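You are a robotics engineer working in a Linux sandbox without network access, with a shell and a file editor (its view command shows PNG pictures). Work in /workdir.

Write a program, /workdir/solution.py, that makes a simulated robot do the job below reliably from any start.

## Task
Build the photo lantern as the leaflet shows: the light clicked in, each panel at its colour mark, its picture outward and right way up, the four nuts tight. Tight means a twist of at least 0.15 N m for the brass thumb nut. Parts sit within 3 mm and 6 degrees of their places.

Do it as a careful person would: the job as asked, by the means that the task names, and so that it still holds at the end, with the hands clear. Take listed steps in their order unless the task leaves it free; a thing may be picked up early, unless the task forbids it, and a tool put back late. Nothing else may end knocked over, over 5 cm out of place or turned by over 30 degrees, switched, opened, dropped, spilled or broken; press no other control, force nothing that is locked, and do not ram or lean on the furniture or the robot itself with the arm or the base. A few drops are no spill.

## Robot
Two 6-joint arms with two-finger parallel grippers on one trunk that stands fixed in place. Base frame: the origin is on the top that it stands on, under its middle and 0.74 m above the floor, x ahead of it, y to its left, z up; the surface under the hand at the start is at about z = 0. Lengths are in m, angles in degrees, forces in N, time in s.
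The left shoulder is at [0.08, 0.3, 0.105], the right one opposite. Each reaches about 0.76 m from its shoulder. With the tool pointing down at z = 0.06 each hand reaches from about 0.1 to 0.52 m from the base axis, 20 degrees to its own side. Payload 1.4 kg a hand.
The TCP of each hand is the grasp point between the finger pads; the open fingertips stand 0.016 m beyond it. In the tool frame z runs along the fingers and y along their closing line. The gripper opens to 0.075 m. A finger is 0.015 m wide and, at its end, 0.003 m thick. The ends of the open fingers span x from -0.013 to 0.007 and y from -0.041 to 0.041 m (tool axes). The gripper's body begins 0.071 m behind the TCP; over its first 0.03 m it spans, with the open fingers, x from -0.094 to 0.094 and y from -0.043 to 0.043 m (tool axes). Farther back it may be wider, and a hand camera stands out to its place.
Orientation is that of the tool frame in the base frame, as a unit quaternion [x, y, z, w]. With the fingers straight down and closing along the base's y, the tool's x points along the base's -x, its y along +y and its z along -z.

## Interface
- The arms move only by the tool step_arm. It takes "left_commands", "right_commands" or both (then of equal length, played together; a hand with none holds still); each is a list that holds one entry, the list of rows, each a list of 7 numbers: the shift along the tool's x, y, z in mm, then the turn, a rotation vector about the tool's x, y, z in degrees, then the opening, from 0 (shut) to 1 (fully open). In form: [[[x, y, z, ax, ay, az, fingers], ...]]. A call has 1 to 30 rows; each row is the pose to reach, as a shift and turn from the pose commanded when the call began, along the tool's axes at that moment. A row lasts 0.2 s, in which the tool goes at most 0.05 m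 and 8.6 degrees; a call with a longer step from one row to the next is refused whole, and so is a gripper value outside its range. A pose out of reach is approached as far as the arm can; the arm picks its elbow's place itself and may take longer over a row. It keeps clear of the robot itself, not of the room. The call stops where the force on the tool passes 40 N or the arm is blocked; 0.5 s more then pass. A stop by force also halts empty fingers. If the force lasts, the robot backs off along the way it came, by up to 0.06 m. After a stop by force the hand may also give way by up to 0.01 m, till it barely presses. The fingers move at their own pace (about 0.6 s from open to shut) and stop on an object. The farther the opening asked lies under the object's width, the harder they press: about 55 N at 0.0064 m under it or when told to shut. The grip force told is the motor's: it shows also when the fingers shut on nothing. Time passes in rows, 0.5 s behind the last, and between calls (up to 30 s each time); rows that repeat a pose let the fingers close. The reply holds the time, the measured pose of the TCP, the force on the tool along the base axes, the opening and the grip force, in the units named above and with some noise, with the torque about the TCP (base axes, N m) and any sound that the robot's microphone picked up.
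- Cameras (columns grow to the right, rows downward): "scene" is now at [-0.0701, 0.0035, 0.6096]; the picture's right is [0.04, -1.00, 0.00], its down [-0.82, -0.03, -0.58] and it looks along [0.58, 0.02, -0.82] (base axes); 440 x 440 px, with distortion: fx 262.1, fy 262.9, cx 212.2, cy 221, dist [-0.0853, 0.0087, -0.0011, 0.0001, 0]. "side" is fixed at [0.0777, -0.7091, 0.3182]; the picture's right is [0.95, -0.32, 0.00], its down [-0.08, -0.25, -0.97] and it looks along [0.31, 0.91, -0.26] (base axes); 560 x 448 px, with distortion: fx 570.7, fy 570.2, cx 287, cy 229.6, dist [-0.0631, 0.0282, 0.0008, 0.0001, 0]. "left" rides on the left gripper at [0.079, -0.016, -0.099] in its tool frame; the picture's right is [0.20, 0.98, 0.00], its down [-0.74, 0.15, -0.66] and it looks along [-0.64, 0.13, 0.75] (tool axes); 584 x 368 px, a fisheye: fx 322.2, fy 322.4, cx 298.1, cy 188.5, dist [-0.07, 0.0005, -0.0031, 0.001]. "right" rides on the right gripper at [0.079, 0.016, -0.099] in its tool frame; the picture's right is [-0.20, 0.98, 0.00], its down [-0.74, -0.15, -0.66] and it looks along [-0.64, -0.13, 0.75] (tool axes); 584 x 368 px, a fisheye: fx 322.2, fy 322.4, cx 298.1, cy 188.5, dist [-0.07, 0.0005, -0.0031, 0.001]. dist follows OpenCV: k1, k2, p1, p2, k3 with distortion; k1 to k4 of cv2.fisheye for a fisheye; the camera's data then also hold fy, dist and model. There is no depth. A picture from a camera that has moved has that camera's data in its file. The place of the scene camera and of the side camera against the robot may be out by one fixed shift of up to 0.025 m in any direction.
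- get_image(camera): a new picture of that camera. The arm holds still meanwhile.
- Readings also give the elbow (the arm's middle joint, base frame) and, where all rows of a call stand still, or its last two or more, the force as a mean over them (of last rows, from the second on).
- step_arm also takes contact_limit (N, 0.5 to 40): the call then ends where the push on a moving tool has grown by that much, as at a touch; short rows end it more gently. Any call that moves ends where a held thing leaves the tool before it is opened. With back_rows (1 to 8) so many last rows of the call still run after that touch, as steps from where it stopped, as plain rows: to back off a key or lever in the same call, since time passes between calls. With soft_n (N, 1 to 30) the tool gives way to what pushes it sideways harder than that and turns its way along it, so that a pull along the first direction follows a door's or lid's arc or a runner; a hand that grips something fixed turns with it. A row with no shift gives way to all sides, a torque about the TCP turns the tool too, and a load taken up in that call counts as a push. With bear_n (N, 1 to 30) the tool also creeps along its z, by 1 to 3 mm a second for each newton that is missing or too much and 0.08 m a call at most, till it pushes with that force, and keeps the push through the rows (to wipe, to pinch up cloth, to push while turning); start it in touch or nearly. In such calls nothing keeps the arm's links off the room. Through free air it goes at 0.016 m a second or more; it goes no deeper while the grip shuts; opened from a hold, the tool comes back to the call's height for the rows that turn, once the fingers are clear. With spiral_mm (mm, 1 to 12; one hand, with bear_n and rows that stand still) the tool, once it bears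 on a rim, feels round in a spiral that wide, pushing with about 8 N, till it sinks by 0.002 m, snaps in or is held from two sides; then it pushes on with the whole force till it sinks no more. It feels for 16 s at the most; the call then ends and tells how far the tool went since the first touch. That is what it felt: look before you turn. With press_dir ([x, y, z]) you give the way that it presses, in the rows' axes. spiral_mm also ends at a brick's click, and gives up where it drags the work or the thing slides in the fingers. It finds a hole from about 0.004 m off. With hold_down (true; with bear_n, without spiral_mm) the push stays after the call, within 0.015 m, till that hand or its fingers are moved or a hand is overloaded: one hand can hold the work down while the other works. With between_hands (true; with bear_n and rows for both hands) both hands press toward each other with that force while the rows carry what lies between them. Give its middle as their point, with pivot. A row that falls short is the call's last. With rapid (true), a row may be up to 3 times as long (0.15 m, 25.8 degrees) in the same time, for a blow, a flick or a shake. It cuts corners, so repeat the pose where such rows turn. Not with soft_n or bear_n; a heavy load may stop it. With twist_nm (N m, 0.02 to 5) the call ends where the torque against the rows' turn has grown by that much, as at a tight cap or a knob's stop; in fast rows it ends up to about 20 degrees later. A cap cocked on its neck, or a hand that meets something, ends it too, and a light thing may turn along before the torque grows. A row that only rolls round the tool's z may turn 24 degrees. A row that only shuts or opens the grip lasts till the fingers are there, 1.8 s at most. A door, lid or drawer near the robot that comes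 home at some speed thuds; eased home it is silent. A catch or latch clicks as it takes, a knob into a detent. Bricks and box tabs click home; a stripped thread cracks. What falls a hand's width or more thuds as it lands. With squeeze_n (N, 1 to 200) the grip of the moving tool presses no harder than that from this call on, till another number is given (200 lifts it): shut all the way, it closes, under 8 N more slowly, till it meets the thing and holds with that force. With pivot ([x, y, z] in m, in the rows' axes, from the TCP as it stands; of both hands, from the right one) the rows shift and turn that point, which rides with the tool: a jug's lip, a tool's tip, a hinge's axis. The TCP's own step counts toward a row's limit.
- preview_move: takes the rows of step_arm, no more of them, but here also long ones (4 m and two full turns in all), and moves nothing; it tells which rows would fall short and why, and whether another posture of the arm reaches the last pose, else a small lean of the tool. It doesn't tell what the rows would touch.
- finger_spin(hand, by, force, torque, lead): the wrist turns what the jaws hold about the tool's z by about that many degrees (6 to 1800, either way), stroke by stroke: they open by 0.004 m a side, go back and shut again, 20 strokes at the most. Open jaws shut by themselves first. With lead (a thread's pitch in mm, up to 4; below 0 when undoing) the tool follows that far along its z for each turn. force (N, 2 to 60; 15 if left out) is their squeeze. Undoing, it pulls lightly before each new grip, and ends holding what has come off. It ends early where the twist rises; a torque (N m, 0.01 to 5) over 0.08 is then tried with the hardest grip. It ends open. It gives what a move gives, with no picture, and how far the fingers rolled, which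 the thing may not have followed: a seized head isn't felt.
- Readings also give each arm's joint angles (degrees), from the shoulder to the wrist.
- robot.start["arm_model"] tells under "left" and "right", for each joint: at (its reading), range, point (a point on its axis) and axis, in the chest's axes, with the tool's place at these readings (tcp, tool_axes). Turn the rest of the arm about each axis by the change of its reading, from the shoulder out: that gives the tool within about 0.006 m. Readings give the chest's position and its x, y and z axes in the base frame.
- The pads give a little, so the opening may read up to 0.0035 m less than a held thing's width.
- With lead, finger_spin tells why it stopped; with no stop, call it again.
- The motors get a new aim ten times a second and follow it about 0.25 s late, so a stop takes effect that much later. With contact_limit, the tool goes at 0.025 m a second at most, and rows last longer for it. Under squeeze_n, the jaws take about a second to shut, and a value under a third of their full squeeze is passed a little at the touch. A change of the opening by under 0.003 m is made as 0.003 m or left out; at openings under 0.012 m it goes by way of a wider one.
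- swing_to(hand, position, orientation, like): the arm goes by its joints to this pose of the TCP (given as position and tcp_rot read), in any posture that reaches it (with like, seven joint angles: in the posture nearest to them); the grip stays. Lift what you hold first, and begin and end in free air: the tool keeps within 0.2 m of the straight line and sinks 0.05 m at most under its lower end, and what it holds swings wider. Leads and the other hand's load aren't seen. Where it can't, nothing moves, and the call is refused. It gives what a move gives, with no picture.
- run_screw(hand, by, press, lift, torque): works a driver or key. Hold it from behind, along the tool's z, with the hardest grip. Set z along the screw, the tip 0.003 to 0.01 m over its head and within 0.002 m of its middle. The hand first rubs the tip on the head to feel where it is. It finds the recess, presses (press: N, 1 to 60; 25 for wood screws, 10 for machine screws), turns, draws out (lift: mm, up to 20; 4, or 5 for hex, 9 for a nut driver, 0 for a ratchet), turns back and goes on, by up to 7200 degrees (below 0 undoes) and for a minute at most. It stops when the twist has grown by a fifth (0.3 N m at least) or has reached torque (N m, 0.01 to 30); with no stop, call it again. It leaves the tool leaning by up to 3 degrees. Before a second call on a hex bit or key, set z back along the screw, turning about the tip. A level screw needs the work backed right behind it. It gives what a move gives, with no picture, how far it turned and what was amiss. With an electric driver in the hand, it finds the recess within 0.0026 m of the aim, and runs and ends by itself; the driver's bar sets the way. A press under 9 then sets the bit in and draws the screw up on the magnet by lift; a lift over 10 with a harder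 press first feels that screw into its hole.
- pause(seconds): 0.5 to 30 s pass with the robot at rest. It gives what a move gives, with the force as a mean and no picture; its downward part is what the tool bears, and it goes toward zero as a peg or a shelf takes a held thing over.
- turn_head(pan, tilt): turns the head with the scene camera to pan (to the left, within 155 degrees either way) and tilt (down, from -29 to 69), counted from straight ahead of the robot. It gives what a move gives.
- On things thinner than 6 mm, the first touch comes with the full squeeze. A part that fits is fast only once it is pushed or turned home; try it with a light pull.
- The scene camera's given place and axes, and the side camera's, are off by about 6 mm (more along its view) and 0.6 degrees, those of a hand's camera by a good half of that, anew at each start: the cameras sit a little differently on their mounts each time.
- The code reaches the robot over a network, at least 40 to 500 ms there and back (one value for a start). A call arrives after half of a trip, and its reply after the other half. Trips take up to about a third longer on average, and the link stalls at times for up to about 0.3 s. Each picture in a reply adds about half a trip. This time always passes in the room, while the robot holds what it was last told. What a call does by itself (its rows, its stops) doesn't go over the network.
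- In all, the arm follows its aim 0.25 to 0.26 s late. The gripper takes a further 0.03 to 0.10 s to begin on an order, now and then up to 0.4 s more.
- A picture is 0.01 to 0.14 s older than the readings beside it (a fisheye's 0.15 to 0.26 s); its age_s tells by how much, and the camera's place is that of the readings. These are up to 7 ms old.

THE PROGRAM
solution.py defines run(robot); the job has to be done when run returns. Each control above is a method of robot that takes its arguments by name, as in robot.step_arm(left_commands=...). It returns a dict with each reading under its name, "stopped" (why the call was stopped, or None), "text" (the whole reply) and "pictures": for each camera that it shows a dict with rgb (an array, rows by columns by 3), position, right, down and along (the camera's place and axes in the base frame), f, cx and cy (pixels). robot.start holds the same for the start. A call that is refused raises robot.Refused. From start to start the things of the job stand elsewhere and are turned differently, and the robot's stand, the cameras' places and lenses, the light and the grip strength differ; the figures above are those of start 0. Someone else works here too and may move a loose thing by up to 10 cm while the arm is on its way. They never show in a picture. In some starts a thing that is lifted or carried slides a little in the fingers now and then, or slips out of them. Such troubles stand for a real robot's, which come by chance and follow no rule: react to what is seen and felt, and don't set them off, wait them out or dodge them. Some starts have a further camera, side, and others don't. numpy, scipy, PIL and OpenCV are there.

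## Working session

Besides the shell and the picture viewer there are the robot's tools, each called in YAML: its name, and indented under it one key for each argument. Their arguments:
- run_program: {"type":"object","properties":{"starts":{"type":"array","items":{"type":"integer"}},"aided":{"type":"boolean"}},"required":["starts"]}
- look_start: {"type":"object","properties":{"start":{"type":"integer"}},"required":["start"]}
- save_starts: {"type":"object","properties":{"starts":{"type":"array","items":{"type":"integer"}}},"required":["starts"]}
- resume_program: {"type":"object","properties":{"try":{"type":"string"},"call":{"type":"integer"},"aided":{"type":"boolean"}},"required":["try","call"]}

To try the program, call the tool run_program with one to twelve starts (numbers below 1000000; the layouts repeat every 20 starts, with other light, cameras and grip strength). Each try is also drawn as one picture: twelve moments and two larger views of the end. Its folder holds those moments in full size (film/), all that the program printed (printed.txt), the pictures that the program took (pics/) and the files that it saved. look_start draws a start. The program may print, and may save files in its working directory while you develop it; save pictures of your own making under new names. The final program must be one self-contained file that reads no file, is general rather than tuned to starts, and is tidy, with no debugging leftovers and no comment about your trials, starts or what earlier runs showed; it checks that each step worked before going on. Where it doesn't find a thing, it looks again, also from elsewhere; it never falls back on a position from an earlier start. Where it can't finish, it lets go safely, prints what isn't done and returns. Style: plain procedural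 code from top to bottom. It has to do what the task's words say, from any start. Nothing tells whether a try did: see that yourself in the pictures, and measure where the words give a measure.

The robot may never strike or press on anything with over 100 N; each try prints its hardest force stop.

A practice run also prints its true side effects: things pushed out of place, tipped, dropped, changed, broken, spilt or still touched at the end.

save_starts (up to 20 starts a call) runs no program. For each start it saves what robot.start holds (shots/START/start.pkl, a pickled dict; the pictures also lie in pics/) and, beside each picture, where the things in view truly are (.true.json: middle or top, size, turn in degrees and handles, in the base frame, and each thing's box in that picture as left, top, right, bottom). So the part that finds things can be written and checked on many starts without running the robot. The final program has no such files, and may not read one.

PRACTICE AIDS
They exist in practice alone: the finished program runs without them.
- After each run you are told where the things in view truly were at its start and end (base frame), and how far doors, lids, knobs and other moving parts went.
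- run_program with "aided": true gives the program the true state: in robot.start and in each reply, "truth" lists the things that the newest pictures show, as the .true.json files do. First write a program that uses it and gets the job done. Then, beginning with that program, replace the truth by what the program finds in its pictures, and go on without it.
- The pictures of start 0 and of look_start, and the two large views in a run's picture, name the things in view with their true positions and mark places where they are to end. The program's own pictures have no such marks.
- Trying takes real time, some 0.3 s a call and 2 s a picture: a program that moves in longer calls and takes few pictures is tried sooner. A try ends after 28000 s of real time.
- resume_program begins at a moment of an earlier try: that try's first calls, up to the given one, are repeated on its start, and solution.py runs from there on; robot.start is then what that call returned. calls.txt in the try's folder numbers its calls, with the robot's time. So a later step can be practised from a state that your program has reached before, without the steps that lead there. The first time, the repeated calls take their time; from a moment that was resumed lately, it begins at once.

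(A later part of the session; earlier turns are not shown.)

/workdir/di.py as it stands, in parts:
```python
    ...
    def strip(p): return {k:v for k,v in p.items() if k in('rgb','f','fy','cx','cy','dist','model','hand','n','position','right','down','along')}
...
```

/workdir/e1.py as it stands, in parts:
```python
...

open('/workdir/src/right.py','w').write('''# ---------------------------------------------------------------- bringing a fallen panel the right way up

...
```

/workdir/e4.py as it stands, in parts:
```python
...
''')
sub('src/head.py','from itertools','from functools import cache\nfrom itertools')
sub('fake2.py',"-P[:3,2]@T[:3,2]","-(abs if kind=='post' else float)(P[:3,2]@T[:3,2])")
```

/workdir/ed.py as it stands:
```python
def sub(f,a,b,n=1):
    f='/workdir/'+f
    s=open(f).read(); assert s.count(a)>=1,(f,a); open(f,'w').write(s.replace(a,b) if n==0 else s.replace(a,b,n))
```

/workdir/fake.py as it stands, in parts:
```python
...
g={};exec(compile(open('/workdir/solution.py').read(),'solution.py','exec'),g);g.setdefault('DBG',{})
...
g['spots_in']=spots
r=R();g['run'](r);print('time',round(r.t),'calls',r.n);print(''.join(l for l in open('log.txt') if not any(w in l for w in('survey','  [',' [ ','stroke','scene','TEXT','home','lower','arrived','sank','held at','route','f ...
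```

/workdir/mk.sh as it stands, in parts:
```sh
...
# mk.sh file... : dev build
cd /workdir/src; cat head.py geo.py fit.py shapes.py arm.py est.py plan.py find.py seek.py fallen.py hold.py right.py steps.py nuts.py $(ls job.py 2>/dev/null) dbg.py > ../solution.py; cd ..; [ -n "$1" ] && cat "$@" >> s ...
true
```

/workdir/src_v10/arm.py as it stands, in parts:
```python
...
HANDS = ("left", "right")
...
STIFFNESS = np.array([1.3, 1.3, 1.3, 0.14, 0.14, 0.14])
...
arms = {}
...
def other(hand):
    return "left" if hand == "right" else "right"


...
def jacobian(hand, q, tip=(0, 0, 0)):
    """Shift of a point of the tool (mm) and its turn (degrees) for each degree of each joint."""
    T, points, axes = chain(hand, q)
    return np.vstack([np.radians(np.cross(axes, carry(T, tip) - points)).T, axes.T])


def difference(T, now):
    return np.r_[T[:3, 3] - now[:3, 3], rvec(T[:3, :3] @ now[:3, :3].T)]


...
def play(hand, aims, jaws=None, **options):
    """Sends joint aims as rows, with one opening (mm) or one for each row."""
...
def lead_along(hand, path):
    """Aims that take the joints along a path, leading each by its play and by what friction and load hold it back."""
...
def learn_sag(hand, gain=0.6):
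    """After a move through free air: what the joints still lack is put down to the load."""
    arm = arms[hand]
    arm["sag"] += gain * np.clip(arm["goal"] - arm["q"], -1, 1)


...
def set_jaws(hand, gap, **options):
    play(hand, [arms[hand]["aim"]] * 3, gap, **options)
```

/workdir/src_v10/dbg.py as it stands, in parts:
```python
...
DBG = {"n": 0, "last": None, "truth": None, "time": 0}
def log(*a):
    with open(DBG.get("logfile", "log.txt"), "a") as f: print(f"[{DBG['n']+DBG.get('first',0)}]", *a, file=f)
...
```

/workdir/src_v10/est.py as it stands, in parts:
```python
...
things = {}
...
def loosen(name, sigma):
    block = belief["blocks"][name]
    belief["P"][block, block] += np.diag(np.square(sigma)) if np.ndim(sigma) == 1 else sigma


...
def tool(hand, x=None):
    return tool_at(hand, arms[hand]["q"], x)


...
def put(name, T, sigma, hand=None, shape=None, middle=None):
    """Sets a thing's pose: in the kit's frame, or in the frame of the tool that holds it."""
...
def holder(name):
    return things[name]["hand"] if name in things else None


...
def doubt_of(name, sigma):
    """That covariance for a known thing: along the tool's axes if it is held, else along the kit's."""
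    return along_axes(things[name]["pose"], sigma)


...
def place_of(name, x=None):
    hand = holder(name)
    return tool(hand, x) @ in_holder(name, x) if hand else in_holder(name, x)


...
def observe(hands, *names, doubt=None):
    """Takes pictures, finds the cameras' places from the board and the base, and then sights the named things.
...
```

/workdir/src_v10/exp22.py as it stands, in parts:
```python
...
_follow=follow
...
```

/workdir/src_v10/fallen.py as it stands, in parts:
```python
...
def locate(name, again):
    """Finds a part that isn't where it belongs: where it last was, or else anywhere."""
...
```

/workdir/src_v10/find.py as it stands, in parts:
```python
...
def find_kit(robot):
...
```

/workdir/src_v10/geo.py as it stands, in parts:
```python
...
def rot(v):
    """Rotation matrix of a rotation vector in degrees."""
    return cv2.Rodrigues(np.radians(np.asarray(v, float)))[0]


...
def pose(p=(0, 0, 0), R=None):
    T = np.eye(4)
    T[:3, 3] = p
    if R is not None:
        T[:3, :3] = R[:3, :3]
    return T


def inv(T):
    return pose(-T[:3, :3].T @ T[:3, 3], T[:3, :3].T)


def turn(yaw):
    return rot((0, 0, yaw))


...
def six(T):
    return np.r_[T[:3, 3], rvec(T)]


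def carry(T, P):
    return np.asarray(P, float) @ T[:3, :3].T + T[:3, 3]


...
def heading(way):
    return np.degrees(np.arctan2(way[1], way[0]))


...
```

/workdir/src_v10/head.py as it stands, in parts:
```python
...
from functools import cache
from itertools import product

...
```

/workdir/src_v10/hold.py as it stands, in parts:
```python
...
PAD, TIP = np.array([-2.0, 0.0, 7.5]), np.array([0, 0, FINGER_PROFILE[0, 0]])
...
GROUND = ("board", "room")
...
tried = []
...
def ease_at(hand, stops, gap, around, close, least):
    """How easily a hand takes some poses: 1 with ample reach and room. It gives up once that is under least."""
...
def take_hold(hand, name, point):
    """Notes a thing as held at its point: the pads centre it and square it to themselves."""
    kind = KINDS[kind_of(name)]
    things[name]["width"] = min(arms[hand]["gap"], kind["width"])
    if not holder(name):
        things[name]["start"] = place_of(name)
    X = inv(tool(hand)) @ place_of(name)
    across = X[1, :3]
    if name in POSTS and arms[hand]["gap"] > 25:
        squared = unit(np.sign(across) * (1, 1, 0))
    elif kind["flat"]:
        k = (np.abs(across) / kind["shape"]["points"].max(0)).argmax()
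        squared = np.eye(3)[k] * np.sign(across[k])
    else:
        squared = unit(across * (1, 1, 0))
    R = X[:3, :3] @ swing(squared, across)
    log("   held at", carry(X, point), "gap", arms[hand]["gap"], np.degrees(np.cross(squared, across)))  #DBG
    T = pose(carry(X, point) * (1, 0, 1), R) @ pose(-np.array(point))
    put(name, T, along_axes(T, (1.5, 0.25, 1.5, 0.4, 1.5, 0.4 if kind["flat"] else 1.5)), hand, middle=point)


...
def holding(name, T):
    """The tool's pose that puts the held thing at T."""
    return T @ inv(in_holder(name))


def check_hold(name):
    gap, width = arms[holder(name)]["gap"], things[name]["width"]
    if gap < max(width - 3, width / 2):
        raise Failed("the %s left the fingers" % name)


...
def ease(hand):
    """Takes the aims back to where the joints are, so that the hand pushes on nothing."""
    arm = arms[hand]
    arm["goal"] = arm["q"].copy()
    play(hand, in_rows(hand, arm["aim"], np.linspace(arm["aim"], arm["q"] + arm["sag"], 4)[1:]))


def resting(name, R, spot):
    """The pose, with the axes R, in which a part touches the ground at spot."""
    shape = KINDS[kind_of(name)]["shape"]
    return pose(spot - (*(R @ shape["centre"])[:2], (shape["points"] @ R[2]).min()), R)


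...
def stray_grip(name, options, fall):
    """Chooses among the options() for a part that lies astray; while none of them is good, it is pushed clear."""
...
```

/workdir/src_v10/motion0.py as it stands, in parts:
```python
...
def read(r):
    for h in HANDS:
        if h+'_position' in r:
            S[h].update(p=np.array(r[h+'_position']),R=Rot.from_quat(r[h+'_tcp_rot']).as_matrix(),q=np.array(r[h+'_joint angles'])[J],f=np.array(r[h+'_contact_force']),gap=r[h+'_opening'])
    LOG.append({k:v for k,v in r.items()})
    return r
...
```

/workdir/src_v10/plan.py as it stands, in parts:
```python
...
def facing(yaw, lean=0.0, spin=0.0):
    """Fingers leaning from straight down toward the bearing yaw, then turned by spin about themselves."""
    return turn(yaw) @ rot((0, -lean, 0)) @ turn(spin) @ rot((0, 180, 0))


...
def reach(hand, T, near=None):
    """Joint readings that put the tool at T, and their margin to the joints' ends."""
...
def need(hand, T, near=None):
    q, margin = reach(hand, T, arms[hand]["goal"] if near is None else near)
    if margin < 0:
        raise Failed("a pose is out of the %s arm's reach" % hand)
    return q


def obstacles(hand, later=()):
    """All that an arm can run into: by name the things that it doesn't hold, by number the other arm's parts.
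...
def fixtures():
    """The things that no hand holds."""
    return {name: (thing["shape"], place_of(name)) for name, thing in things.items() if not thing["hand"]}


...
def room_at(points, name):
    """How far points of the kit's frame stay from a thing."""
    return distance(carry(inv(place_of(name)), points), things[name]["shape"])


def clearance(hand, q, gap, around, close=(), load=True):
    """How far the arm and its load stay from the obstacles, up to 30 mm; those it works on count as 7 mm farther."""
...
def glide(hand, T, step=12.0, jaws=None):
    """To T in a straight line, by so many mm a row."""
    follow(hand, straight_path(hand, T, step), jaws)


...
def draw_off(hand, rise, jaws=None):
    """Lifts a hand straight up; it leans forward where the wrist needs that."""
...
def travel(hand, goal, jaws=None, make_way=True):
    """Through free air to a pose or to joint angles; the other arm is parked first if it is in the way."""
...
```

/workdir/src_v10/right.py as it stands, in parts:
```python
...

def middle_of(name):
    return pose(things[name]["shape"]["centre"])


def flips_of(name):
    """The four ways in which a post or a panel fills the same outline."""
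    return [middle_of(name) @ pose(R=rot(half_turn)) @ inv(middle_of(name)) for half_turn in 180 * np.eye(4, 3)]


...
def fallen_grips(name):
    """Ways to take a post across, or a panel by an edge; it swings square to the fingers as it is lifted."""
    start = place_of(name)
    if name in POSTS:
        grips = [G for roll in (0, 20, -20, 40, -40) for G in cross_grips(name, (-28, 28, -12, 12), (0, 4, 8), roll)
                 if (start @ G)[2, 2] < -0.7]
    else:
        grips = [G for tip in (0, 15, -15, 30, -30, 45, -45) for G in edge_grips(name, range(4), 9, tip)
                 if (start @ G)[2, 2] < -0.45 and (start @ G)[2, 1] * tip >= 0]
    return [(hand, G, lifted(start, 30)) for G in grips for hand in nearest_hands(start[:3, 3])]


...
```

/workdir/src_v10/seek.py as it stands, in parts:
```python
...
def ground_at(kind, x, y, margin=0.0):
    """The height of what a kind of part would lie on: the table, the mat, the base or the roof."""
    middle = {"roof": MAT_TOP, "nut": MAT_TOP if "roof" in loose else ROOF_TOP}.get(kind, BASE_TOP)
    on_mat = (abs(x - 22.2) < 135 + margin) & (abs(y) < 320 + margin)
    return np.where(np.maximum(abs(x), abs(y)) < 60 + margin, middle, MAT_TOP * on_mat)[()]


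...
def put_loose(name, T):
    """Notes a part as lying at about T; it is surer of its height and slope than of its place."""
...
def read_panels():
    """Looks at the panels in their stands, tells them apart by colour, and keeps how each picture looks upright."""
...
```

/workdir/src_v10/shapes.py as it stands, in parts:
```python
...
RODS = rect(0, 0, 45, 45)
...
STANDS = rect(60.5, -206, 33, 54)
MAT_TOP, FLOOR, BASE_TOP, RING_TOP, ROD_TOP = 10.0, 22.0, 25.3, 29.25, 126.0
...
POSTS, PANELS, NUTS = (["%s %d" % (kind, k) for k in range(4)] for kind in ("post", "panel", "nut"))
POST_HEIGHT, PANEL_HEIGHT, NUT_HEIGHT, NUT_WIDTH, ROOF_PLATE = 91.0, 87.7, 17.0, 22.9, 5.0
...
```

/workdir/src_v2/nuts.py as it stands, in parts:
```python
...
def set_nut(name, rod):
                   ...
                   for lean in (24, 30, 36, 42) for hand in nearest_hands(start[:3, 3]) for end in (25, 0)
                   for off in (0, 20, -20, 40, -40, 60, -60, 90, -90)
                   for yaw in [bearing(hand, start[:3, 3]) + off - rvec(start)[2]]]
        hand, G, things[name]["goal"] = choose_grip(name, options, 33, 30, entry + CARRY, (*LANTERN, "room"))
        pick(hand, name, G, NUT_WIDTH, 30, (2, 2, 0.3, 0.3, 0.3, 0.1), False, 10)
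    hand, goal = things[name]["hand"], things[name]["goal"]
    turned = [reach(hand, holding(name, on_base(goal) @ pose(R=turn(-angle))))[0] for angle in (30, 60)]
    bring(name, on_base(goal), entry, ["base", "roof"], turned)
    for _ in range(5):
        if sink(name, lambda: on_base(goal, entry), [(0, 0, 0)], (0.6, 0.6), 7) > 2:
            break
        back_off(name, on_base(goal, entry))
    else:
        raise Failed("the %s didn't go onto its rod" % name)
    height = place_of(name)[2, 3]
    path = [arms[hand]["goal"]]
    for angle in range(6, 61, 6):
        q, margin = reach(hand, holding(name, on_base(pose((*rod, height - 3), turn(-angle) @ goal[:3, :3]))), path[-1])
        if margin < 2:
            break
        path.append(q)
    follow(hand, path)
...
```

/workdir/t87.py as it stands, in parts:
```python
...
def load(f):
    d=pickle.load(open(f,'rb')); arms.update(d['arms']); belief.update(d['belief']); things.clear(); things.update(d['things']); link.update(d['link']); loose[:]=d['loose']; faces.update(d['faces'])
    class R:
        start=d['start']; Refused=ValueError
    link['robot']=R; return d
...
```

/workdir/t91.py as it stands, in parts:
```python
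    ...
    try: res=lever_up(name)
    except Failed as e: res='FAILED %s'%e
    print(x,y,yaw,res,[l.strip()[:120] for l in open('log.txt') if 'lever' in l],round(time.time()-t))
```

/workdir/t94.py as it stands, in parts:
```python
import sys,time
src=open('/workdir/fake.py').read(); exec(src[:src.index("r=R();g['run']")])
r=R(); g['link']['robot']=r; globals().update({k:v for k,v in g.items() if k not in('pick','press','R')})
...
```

```bash
cd /workdir && cat src/head.py && python3 - <<'E'
from ed import sub
new='''# ---------------------------------------------------------------- taking a panel that lies flat

# The upright faces of the frame, the stands and the mat: the foot of each, with x outward, and half its useful length.
WALLS = [(pose((x, y, z), turn(yaw)) @ pose((out, 0, 0)), half) for x, y, z, out, half, yaws in (
    (0, 0, MAT_TOP, 67.9, 55, (0, 90, 180, 270)), *((x, y, MAT_TOP, 5.5, 20, (0, 180)) for x, y in STANDS),
    (22, 0, 0, 133, 300, (180,)), (22, 0, 0, 318, 115, (90, 270))) for yaw in yaws]


def lies_flat(name):
    x, y, z = carry(place_of(name), things[name]["shape"]["centre"])
    return name in PANELS and z < ground_at("panel", x, y) + 6


def flush_with(name, wall, half):
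    """How to push a flat panel to a wall: where it is to hinge, its length from there, and its pose at the wall.

    Last comes how far from its end the push begins."""
    T = inv(wall) @ place_of(name) @ middle_of(name)
    k = 1 + np.abs(T[0, 1:3]).argmax()
    way, length = T[:3, k] * np.sign(T[0, k]), (76.8, PANEL_HEIGHT)[k - 1]
    along = np.clip(T[1, 3], -half, half)
    hinge, aside = wall @ pose((0, along, 0)), np.clip(T[1, 3] - along, -10, 10)
    flush = hinge @ pose((length / 2, aside, 1.5), turn(-heading(way)) @ T[:3, :3]) @ inv(middle_of(name))
    start = (T[:3, 3] + way * (length / 2 + 10) - (length, along + aside, 0)) * (1, 1, 0)
    return hinge, length, flush, wall[:3, :3] @ start


def lever_path(hinge, length, side, lean):
    """The tool's poses, openings and pushes that tip a flat panel up against a wall.

    The finger next to the wall presses on its edge; the other comes under it, and catches it when the first lets go."""
    def stance(slope, radius, roll, gap, force, under=False):
        along, R = rot((0, -slope, 0))[:, 0], rot((0, roll, 0))
        tip = along * radius + R[:, 0] * (-gap / 2 if under else gap / 2 + 2.8) + (slope / 30, 0, 0.6 + lean / 11)
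        return hinge @ pose(tip, R @ facing(90 * side, lean)) @ pose(-TIP), gap, hinge[:3, :3] @ along * -force

    return ([stance(slope, length, 6 + 0.35 * slope, 0, 5) for slope in (0, 2, 4, 7, *range(10, 65, 5), 60)]
            + [stance(68 + 4 * k, length, 28 + 5.7 * k, 24, 5 - 0.8 * k) for k in (0, 0, 0, 1, 2, 3, 3)]
            + [stance(80, length + k * k * 1.5, 49 + 3 * k, 24, k == 0) for k in (0, 1, 2, 2, 2)]
            + [stance(63, length - 14, 55 - 28 * k, 24 - 14 * k * k, 0, True) for k in (0.2, 0.4, 0.6, 0.8, 1)])


def bear_along(hand, stances):
    """Takes the tool through poses, with their openings, while the fingertips push with the forces given."""
    poses, gaps, forces = zip(*stances, stances[-1])
    path = list(accumulate(poses, lambda q, T: need(hand, T, q), initial=arms[hand]["goal"]))[1:]
    torques = [np.degrees(force @ jacobian(hand, q, TIP)[:3]) / 1000 for q, force in zip(path, forces)]
    play(hand, np.clip(lead_along(hand, path) + torques / STIFFNESS, *(arms[hand]["limits"] + (0.3, -0.3)).T), gaps)


def choose_wall(name):
    """The hand, the wall, the hand's stance and its first pose for tipping a flat panel up; None if there is none."""
    points = things[name]["shape"]["points"]
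    around, best = {key: part for key, part in fixtures().items() if key not in (name, *GROUND)}, (0.2, None)
    for wall in WALLS:
        hinge, length, flush, start = flush_with(name, *wall)
        swept = np.linspace(carry(place_of(name), points), carry(flush, points), 8) + (0, 0, 3)
        nearness = 1 - np.linalg.norm(swept[-1] - swept[0], axis=1).max() / 220
        if nearness < 0.3 or min(room_at(np.vstack(swept), key) for key in (*around, "board")) < -3:
            continue
        for hand, lean, side in product(HANDS, (8, 16, 24), (1, -1)):
            poses = [stance[0] for stance in lever_path(hinge, length, side, lean)]
            stops = [pose(start + (0, 0, z)) @ poses[0] for z in (30, 0)] + [poses[n] for n in (0, 15, 25, -1)]
            repeats = sum(hand == used and np.abs(difference(stops[0], T)).max() < 14 for used, T in tried)
            score = nearness * (1 - lean / 100) * 0.85 ** repeats
            if score > best[0] and room_at(carry(stops[1], [TIP + (0, 0, -4)]), "board") > 2:
                score *= ease_at(hand, stops, 12, around, (), best[0] / score)
                best = max(best, (score, (hand, wall, (side, lean), stops[0])), key=lambda pair: pair[0])
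    log("LEVER", best[0], best[1] and (best[1][0], best[1][1][0][:2, 3], best[1][2]))  #DBG
    return best[1]


def lever_up(name, hand, wall, stance, above):
    """Slides a flat panel, which the jaws can't span, to a wall, tips it up there and grips it; False if it fell."""
    doubt = doubt_of(name, (0.3, 2, 2, 2, 0.3, 0.3))
    tried.append((hand, above))
    rest(other(hand), 40)
    travel(hand, above, 0)
    loosen(name, doubt)
    if not observe([hand], name, doubt=doubt * 4):
        return False
    hinge, length, flush, start = flush_with(name, *wall)
    T, _, force = lever_path(hinge, length, *stance)[0]
    glide(hand, pose(start + (0, 0, 10)) @ T, 6)
    learn_sag(hand, 0.8)
    glide(hand, pose(start - (0, 0, 1.5)) @ T, 2)
    ground = np.clip(carry(tool(hand), TIP)[2] - carry(T, TIP)[2], 0.5, 2)
    bear_along(hand, [(pose(start * (1 - k) + (0, 0, ground)) @ T, 0, force * k * k)
                      for k in np.linspace(0, 1, 8 + int(np.linalg.norm(start) / 4))])
    off = (carry(tool(hand), TIP) - carry(T, TIP)) * (1, 1, 0) + (0, 0, ground)
    log("   pushed", start, off @ hinge[:3, :3], arms[hand]["force"])  #DBG
    put_loose(name, flush)
    observe([hand], name, doubt=doubt * 9)
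    log("   seen", difference(place_of(name), flush))  #DBG
    if abs(off @ hinge[:3, 0]) < 7:
        path = lever_path(pose(off) @ hinge, length, *stance)
        for first, last in ((0, 8), (8, 16), (16, 23), (23, len(path))):
            bear_along(hand, path[first:last])
        set_jaws(hand, 0)
        log("   GAP", arms[hand]["gap"])  #DBG
    if not 0.4 < arms[hand]["gap"] < 5:
        ease(hand)
        draw_off(hand, 40)
        return False
    put_loose(name, hinge @ pose((3, 0, 0), rot((0, -65, 0))) @ inv(hinge) @ place_of(name))
    take_hold(hand, name, carry(inv(place_of(name)) @ tool(hand), PAD) * (0, 1, 1))
    draw_off(hand, 35)
    check_hold(name)
    return True


'''
s=open('src/right.py').read()
head,rest=s.split('def flips_of',1)
mid=head[head.index('def middle_of'):]
open('src/right.py','w').write(head[:head.index('def middle_of')]+'def flips_of'+rest)
open('src/flat.py','w').write(new.replace('def lies_flat',mid+'def lies_flat'))
sub('src/head.py','import product','import accumulate, product')
sub('src/right.py','''    if not holder(name):
        hand, G, _ = stray_grip(name, lambda: fallen_grips(name), 20)''','''    for _ in range(5):
        way = not holder(name) and lies_flat(name) and choose_wall(name)
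        if way and not lever_up(name, *way):
            locate(name, True)
    if not holder(name):
        hand, G, _ = stray_grip(name, lambda: fallen_grips(name), 20)''')
sub('src/right.py','''                 if (start @ G)[2, 2] < -0.45 and (start @ G)[2, 1] * tip >= 0]
''','''                 if (start @ G)[2, 2] < -0.45 and (start @ G)[2, 1] * tip >= 0
                 and all(z > ground_at("panel", x, y) - 3 for x, y, z in carry(start @ G, TIP + [(0, 9, 0), (0, -9, 0)]))]
''')
E
sed -i 's/hold.py right.py/hold.py flat.py right.py/' mk.sh; cat build.py | head -20; cat src/exp42.py src/exp22.py
```

```text
import re
from contextlib import suppress
from functools import cache
from itertools import product

import numpy as np
import cv2
from scipy.optimize import linear_sum_assignment
from scipy.spatial import ConvexHull
from scipy.spatial.transform import Rotation
"""build.py: the clean solution.py, with a check for dead names and long lines"""
import re,ast,builtins,collections
text='\n\n\n'.join(''.join(l for l in open(f'/workdir/src/{n}.py') if '#DBG' not in l).strip('\n') for n in 'head geo fit shapes arm est plan find seek fallen hold right steps nuts job'.split())+'\n'
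open('/workdir/solution.py','w').write(text)
tree=ast.parse(text)
used=collections.Counter(n.id for n in ast.walk(tree) if isinstance(n,ast.Name) and isinstance(n.ctx,ast.Load))
top=[n.name for n in tree.body if isinstance(n,(ast.FunctionDef,ast.ClassDef))]+[x.id for n in tree.body if isinstance(n,ast.Assign) for t in n.targets for x in ast.walk(t) if isinstance(x,ast.Name)]
top+=[(a.asname or a.name) for n in tree.body if isinstance(n,(ast.Import,ast.ImportFrom)) for a in n.names]
print('unused',[n for n in top if not used[n]],'twice',[n for n,c in collections.Counter(top).items() if c>1])
for f in tree.body:
    if isinstance(f,ast.FunctionDef):
        st={n.id for n in ast.walk(f) if isinstance(n,ast.Name) and isinstance(n.ctx,ast.Store)}|{n.arg for n in ast.walk(f) if isinstance(n,ast.arg)}|{n.name for n in ast.walk(f) if isinstance(n,(ast.FunctionDef,ast.ExceptHandler)) and n is not f}
        ld={n.id for n in ast.walk(f) if isinstance(n,ast.Name) and isinstance(n.ctx,ast.Load)}
        bad=ld-st-set(top)-set(dir(builtins)); idle=st-ld-{'_',None}
        if bad or idle: print(f.name,'undefined',bad or '','idle',idle or '')
print(len(text.split('\n')),'lines; long:',[i+1 for i,l in enumerate(text.split('\n')) if len(l)>120])
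# drop tests
import sys
_follow=follow
def follow(hand, path, jaws=None):
    load=load_of(hand); rng=DBG['rng']
    if load and len(path)>6 and sys._getframe(1).f_code.co_name=='travel' and sys._getframe(2).f_code.co_name in('bring','fit_light') and kind_of(load[0]) in DBG['drops'] and load[0] not in DBG.setdefault('dropped',[]):
        DBG['dropped'].append(load[0]); k=int(rng.uniform(.0,.9)*len(path))+1
        _follow(hand,path[:k],jaws); log('DROP',load[0],six(place_of(load[0])))
        set_jaws(hand,things[load[0]]['width']+6); set_jaws(hand,things[load[0]]['width']+6); set_jaws(hand,0)
        raise Failed('dropped')
    _follow(hand,path,jaws)
_insist=insist
def insist(name,goal,fit):
    try: _insist(name,goal,fit); log('RESULT',name,'ok')
    except Failed as e:
        log('RESULT',name,'failed',e); stand_down(); things.pop(name,None)
        if name not in NUTS and 'post' not in DBG['drops'] and kind_of(name) not in DBG['drops'] or name=='roof': raise
_main=main
def main(robot):
    h=int(robot.start['pictures']['scene']['rgb'].sum())%9973
    DBG['rng']=np.random.default_rng(h); DBG['drops']=MODES[h%len(MODES)]; log('MODE',DBG['drops']); _main(robot)
MODES=[('light','roof','nut')]
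def dev_steps(steps): return steps[1:9] if 'panel' in DBG['drops'] else steps if 'nut' in DBG['drops'] else steps[:5]
def tighten(name, rod): pass
# drop tests
import sys
_follow=follow
def follow(hand, path, jaws=None):
    load=load_of(hand); rng=DBG['rng']
    if load and len(path)>6 and sys._getframe(1).f_code.co_name=='travel' and sys._getframe(2).f_code.co_name in('bring','fit_light') and kind_of(load[0]) in DBG['drops'] and load[0] not in DBG.setdefault('dropped',[]):
        DBG['dropped'].append(load[0]); k=int(rng.uniform(.0,.9)*len(path))+1
        _follow(hand,path[:k],jaws); log('DROP',load[0],six(place_of(load[0])))
        set_jaws(hand,things[load[0]]['width']+6); set_jaws(hand,things[load[0]]['width']+6); set_jaws(hand,0)
        raise Failed('dropped')
    _follow(hand,path,jaws)
_insist=insist
def insist(name,goal,fit):
    try: _insist(name,goal,fit); log('RESULT',name,'ok')
    except Failed as e:
        log('RESULT',name,'failed',e); stand_down(); things.pop(name,None)
        if name not in NUTS and 'post' not in DBG['drops'] and kind_of(name) not in DBG['drops'] or name=='roof': raise
_main=main
def main(robot):
    h=int(robot.start['pictures']['scene']['rgb'].sum())%9973
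    DBG['rng']=np.random.default_rng(h); DBG['drops']=MODES[h%len(MODES)]; log('MODE',DBG['drops']); _main(robot)
MODES=[('post',)]
def dev_steps(steps): return steps[1:9] if 'panel' in DBG['drops'] else steps if 'nut' in DBG['drops'] else steps[:5]
```

```bash
cd /workdir && sed -i 's/hold right steps/hold flat right steps/' build.py && python3 - <<'E'
s=open('src/exp22.py').read()
s=s.replace("""        _follow(hand,path[:k],jaws); log(""","""        name=load[0]; moved=False
        for n in range(12*(rng.random()<.7)):
            side=-1 if rng.random()<.75 else 1
            spot=np.array([rng.uniform(-75,-10),side*rng.uniform(105,250),MAT_TOP+14]); R=turn(rng.uniform(-90,90))@place_of(name)[:3,:3]@rot((0,rng.choice([-20,20]),0))
            T=resting(name,R,spot); q,m=reach(hand,holding(name,T))
            if m>3 and clearance(hand,q,20,obstacles(hand))>6:
                try: travel(hand,q); moved=True; break
                except Failed: pass
        if not moved: _follow(hand,path[:k],jaws)
        log(""").replace("MODES=[('post',)]","MODES=[('panel',)]").replace("set_jaws(hand,things[load[0]]['width']+6); set_jaws(hand,things[load[0]]['width']+6); set_jaws(hand,0)","set_jaws(hand,things[load[0]]['width']+9); set_jaws(hand,things[load[0]]['width']+9); draw_off(hand,40*moved+1); set_jaws(hand,0)")
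s+='''_lever=lever_up
def lever_up(name,*a):
    log('   flat at',six(place_of(name)@middle_of(name))[:3],heading(place_of(name)[:3,1])%90)
    r=_lever(name,*a); log('LEVERED',r); return r
'''
open('src/exp46.py','w').write(s)
E
python3 build.py; ./mk.sh; cat > t95.py <<'E'
import sys,time
src=open('/workdir/fake.py').read(); exec(src[:src.index("r=R();g['run']")])
r=R(); g['link']['robot']=r; globals().update({k:v for k,v in g.items() if k not in('pick','press','R')})
find_kit(r); read_panels()
for k,(x,y) in enumerate(RODS): put(POSTS[k],pose((x,y,FLOOR)),np.ones(6)*.1)
for n,p in (('roof',(-60,250,10)),('nut 0',(-129,-100,0)),('nut 1',(-129,-228,0)),('nut 2',(-56,-272,10))): put_loose(n,pose(p))
name=PANELS[2]
import copy; keep=copy.deepcopy((arms,belief,things,r.T,r.q,r.a))
for x,y,yaw in [(-23,-112,90),(-40,-122,0),(-35,125,10),(-50,-140,30),(-40,-190,10),(-60,-170,50),(115,0,20),(0,130,40),(-70,-110,40),(-50,150,0),(-112,0,0),(-165,0,10),(0,-375,30),(-70,100,45),(115,-75,0),(-165,-160,0)]:
    c=copy.deepcopy(keep); [(d.clear(),d.update(e)) for d,e in zip((arms,belief,things,r.T,r.q,r.a),c)]; tried.clear(); open('log.txt','w')
    put_loose(name,resting(name,turn(yaw)@rot((0,90,0)),np.array([x,y,ground_at('panel',x,y)]))); t=time.time()
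    try: way=choose_wall(name); res=way and lever_up(name,*way)
    except Failed as e: res='FAILED %s'%e
    print(x,y,yaw,lies_flat(name),res,[l.strip()[4:80] for l in open('log.txt') if 'LEVER' in l],len(fallen_grips(name)),round(time.time()-t))
E
for l in 8 1; do OMP_NUM_THREADS=1 python3 t95.py $l 1 > /tmp/s$l.txt 2>&1 & done; wait; tail -n 16 /tmp/s8.txt /tmp/s1.txt
```

```text
unused ['run'] twice []
3011 lines; long: [2479]
==> /tmp/s8.txt <==
-23 -112 90 True False ["LEVER 0.869894470868109 ('left', array([  22., -152.]), (1, 8))"] 0 1
-40 -122 0 True False ["LEVER 0.8440997119965394 ('left', array([  22., -152.]), (1, 8))"] 0 1
-35 125 10 True False ["LEVER 0.324831028165518 ('left', array([ 0. , 67.9]), (-1, 8))"] 0 0
-50 -140 30 True False ["LEVER 0.6866237702189026 ('left', array([  22., -152.]), (1, 8))"] 0 1
-40 -190 10 True False ["LEVER 0.7983897535291733 ('left', array([  22., -152.]), (1, 8))"] 0 1
-60 -170 50 True False ["LEVER 0.5768902692927934 ('left', array([  22., -152.]), (1, 8))"] 0 1
115 0 20 True None ['LEVER 0.2 None'] 6 0
0 130 40 True False ["LEVER 0.5814254203419561 ('left', array([ 0. , 67.9]), (-1, 8))"] 0 0
-70 -110 40 True None ['LEVER 0.2 None'] 10 0
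-50 150 0 True None ['LEVER 0.2 None'] 0 0
-112 0 0 True False ["LEVER 0.8390265508201322 ('left', array([-67.9,   0. ]), (1, 16))"] 168 3
-165 0 10 True None ['LEVER 0.2 None'] 0 0
0 -375 30 True False ["LEVER 0.7210544915626632 ('right', array([  22., -318.]), (1, 8))"] 0 0
-70 100 45 True None ['LEVER 0.2 None'] 6 0
115 -75 0 True None ['LEVER 0.2 None'] 0 0
-165 -160 0 True None ['LEVER 0.2 None'] 0 0

==> /tmp/s1.txt <==
-23 -112 90 True False ["LEVER 0.869894470868109 ('left', array([  22., -152.]), (1, 8))"] 0 1
-40 -122 0 True False ["LEVER 0.8440997119965394 ('left', array([  22., -152.]), (1, 8))"] 0 1
-35 125 10 True False ["LEVER 0.3248356710512355 ('left', array([ 0. , 67.9]), (-1, 8))"] 0 0
-50 -140 30 True False ["LEVER 0.6866237702189026 ('left', array([  22., -152.]), (1, 8))"] 0 1
-40 -190 10 True False ["LEVER 0.7983897535291733 ('left', array([  22., -152.]), (1, 8))"] 0 1
-60 -170 50 True False ["LEVER 0.5768902692927934 ('left', array([  22., -152.]), (1, 8))"] 0 1
115 0 20 True None ['LEVER 0.2 None'] 6 0
0 130 40 True False ["LEVER 0.5814291999554265 ('left', array([ 0. , 67.9]), (-1, 8))"] 0 0
-70 -110 40 True None ['LEVER 0.2 None'] 10 0
-50 150 0 True None ['LEVER 0.2 None'] 0 0
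-112 0 0 True None ['LEVER 0.2 None'] 168 0
-165 0 10 True None ['LEVER 0.2 None'] 0 0
0 -375 30 True False ["LEVER 0.7210544915626632 ('right', array([  22., -318.]), (1, 8))"] 0 0
-70 100 45 True None ['LEVER 0.2 None'] 6 0
115 -75 0 True None ['LEVER 0.2 None'] 0 0
-165 -160 0 True None ['LEVER 0.2 None'] 0 0
```

```bash
cd /workdir && ls && cat src/flat.py
```

```text
__pycache__
ba1.py
ba2.py
ba3.py
body_pts.pkl
build.py
cal4.pkl
clean_029.py
clean_032.py
dev.py
di.py
ds.sh
dumpat.py
dumps
e1.py
e2.py
e3.py
e4.py
e5.py
ed.py
ei.py
env.py
fake.py
fake2.py
fake3.py
fake4.py
fall
fk.sh
gw.pkl
kcal.py
kcal2.py
kcal3.py
kcal4.py
kin.py
lastpics.py
lg.py
mk.sh
par.py
pics
pv.py
replay.py
resume.pkl
runs
shots
sm.sh
solution.py
src
src_v1
src_v10
src_v2
src_v3
src_v4
src_v5
src_v6
src_v7
src_v8
src_v9
start0
sv.py
t1.py
t10.py
t11.py
t12.py
t13.py
t14.py
t15.py
t16.py
t17.py
t18.py
t19.py
t2.py
t20.py
t21.py
t22.py
t23.py
t24.py
t25.py
t26.py
t27.py
t28.py
t29.py
t3.py
t30.py
t31.py
t32.py
t33.py
t34.py
t35.py
t36.py
t4.py
t40.py
t41.py
t42.py
t43.py
t44.py
t45.py
t5.py
t50.py
t51.py
t52.py
t53.py
t54.py
t55.py
t56.py
t57.py
t58.py
t59.py
t6.py
t60.py
t61.py
t62.py
t63.py
t64.py
t65.py
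t66.py
t67.py
t68.py
t69.py
t7.py
t70.py
t71.py
t8.py
t80.py
t81.py
t82.py
t83.py
t84.py
t85.py
t86.py
t87.py
t88.py
t89.py
t9.py
t90.py
t91.py
t92.py
t93.py
t94.py
t95.py
tools_dump.py
tools_dump2.py
tr.py
tru.py
view
vis0.py
# ---------------------------------------------------------------- taking a panel that lies flat

# The upright faces of the frame, the stands and the mat: the foot of each, with x outward, and half its useful length.
WALLS = [(pose((x, y, z), turn(yaw)) @ pose((out, 0, 0)), half) for x, y, z, out, half, yaws in (
    (0, 0, MAT_TOP, 67.9, 55, (0, 90, 180, 270)), *((x, y, MAT_TOP, 5.5, 20, (0, 180)) for x, y in STANDS),
    (22, 0, 0, 133, 300, (180,)), (22, 0, 0, 318, 115, (90, 270))) for yaw in yaws]


def middle_of(name):
    return pose(things[name]["shape"]["centre"])


def lies_flat(name):
    x, y, z = carry(place_of(name), things[name]["shape"]["centre"])
    return name in PANELS and z < ground_at("panel", x, y) + 6


def flush_with(name, wall, half):
    """How to push a flat panel to a wall: where it is to hinge, its length from there, and its pose at the wall.

    Last comes how far from its end the push begins."""
    T = inv(wall) @ place_of(name) @ middle_of(name)
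    k = 1 + np.abs(T[0, 1:3]).argmax()
    way, length = T[:3, k] * np.sign(T[0, k]), (76.8, PANEL_HEIGHT)[k - 1]
    along = np.clip(T[1, 3], -half, half)
    hinge, aside = wall @ pose((0, along, 0)), np.clip(T[1, 3] - along, -10, 10)
    flush = hinge @ pose((length / 2, aside, 1.5), turn(-heading(way)) @ T[:3, :3]) @ inv(middle_of(name))
    start = (T[:3, 3] + way * (length / 2 + 10) - (length, along + aside, 0)) * (1, 1, 0)
    return hinge, length, flush, wall[:3, :3] @ start


def lever_path(hinge, length, side, lean):
    """The tool's poses, openings and pushes that tip a flat panel up against a wall.

    The finger next to the wall presses on its edge; the other comes under it, and catches it when the first lets go."""
    def stance(slope, radius, roll, gap, force, under=False):
        along, R = rot((0, -slope, 0))[:, 0], rot((0, roll, 0))
        tip = along * radius + R[:, 0] * (-gap / 2 if under else gap / 2 + 2.8) + (slope / 30, 0, 0.6 + lean / 11)
        return hinge @ pose(tip, R @ facing(90 * side, lean)) @ pose(-TIP), gap, hinge[:3, :3] @ along * -force

    return ([stance(slope, length, 6 + 0.35 * slope, 0, 5) for slope in (0, 2, 4, 7, *range(10, 65, 5), 60)]
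            + [stance(68 + 4 * k, length, 28 + 5.7 * k, 24, 5 - 0.8 * k) for k in (0, 0, 0, 1, 2, 3, 3)]
            + [stance(80, length + k * k * 1.5, 49 + 3 * k, 24, k == 0) for k in (0, 1, 2, 2, 2)]
            + [stance(63, length - 14, 55 - 28 * k, 24 - 14 * k * k, 0, True) for k in (0.2, 0.4, 0.6, 0.8, 1)])


def bear_along(hand, stances):
    """Takes the tool through poses, with their openings, while the fingertips push with the forces given."""
    poses, gaps, forces = zip(*stances, stances[-1])
    path = list(accumulate(poses, lambda q, T: need(hand, T, q), initial=arms[hand]["goal"]))[1:]
    torques = [np.degrees(force @ jacobian(hand, q, TIP)[:3]) / 1000 for q, force in zip(path, forces)]
    play(hand, np.clip(lead_along(hand, path) + torques / STIFFNESS, *(arms[hand]["limits"] + (0.3, -0.3)).T), gaps)


def choose_wall(name):
    """The hand, the wall, the hand's stance and its first pose for tipping a flat panel up; None if there is none."""
    points = things[name]["shape"]["points"]
    around, best = {key: part for key, part in fixtures().items() if key not in (name, *GROUND)}, (0.2, None)
    for wall in WALLS:
        hinge, length, flush, start = flush_with(name, *wall)
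        swept = np.linspace(carry(place_of(name), points), carry(flush, points), 8) + (0, 0, 3)
        nearness = 1 - np.linalg.norm(swept[-1] - swept[0], axis=1).max() / 220
        if nearness < 0.3 or min(room_at(np.vstack(swept), key) for key in (*around, "board")) < -3:
            continue
        for hand, lean, side in product(HANDS, (8, 16, 24), (1, -1)):
            poses = [stance[0] for stance in lever_path(hinge, length, side, lean)]
            stops = [pose(start + (0, 0, z)) @ poses[0] for z in (30, 0)] + [poses[n] for n in (0, 15, 25, -1)]
            repeats = sum(hand == used and np.abs(difference(stops[0], T)).max() < 14 for used, T in tried)
            score = nearness * (1 - lean / 100) * 0.85 ** repeats
            if score > best[0] and room_at(carry(stops[1], [TIP + (0, 0, -4)]), "board") > 2:
                score *= ease_at(hand, stops, 12, around, (), best[0] / score)
                best = max(best, (score, (hand, wall, (side, lean), stops[0])), key=lambda pair: pair[0])
    log("LEVER", best[0], best[1] and (best[1][0], best[1][1][0][:2, 3], best[1][2]))  #DBG
    return best[1]


def lever_up(name, hand, wall, stance, above):
    """Slides a flat panel, which the jaws can't span, to a wall, tips it up there and grips it; False if it fell."""
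    doubt = doubt_of(name, (0.3, 2, 2, 2, 0.3, 0.3))
    tried.append((hand, above))
    rest(other(hand), 40)
    travel(hand, above, 0)
    loosen(name, doubt)
    if not observe([hand], name, doubt=doubt * 4):
        return False
    hinge, length, flush, start = flush_with(name, *wall)
    T, _, force = lever_path(hinge, length, *stance)[0]
    glide(hand, pose(start + (0, 0, 10)) @ T, 6)
    learn_sag(hand, 0.8)
    glide(hand, pose(start - (0, 0, 1.5)) @ T, 2)
    ground = np.clip(carry(tool(hand), TIP)[2] - carry(T, TIP)[2], 0.5, 2)
    bear_along(hand, [(pose(start * (1 - k) + (0, 0, ground)) @ T, 0, force * k * k)
                      for k in np.linspace(0, 1, 8 + int(np.linalg.norm(start) / 4))])
    off = (carry(tool(hand), TIP) - carry(T, TIP)) * (1, 1, 0) + (0, 0, ground)
    log("   pushed", start, off @ hinge[:3, :3], arms[hand]["force"])  #DBG
    put_loose(name, flush)
    observe([hand], name, doubt=doubt * 9)
    log("   seen", difference(place_of(name), flush))  #DBG
    if abs(off @ hinge[:3, 0]) < 7:
        path = lever_path(pose(off) @ hinge, length, *stance)
        for first, last in ((0, 8), (8, 16), (16, 23), (23, len(path))):
            bear_along(hand, path[first:last])
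        set_jaws(hand, 0)
        log("   GAP", arms[hand]["gap"])  #DBG
    if not 0.4 < arms[hand]["gap"] < 5:
        ease(hand)
        draw_off(hand, 40)
        return False
    put_loose(name, hinge @ pose((3, 0, 0), rot((0, -65, 0))) @ inv(hinge) @ place_of(name))
    take_hold(hand, name, carry(inv(place_of(name)) @ tool(hand), PAD) * (0, 1, 1))
    draw_off(hand, 35)
    check_hold(name)
    return True
```

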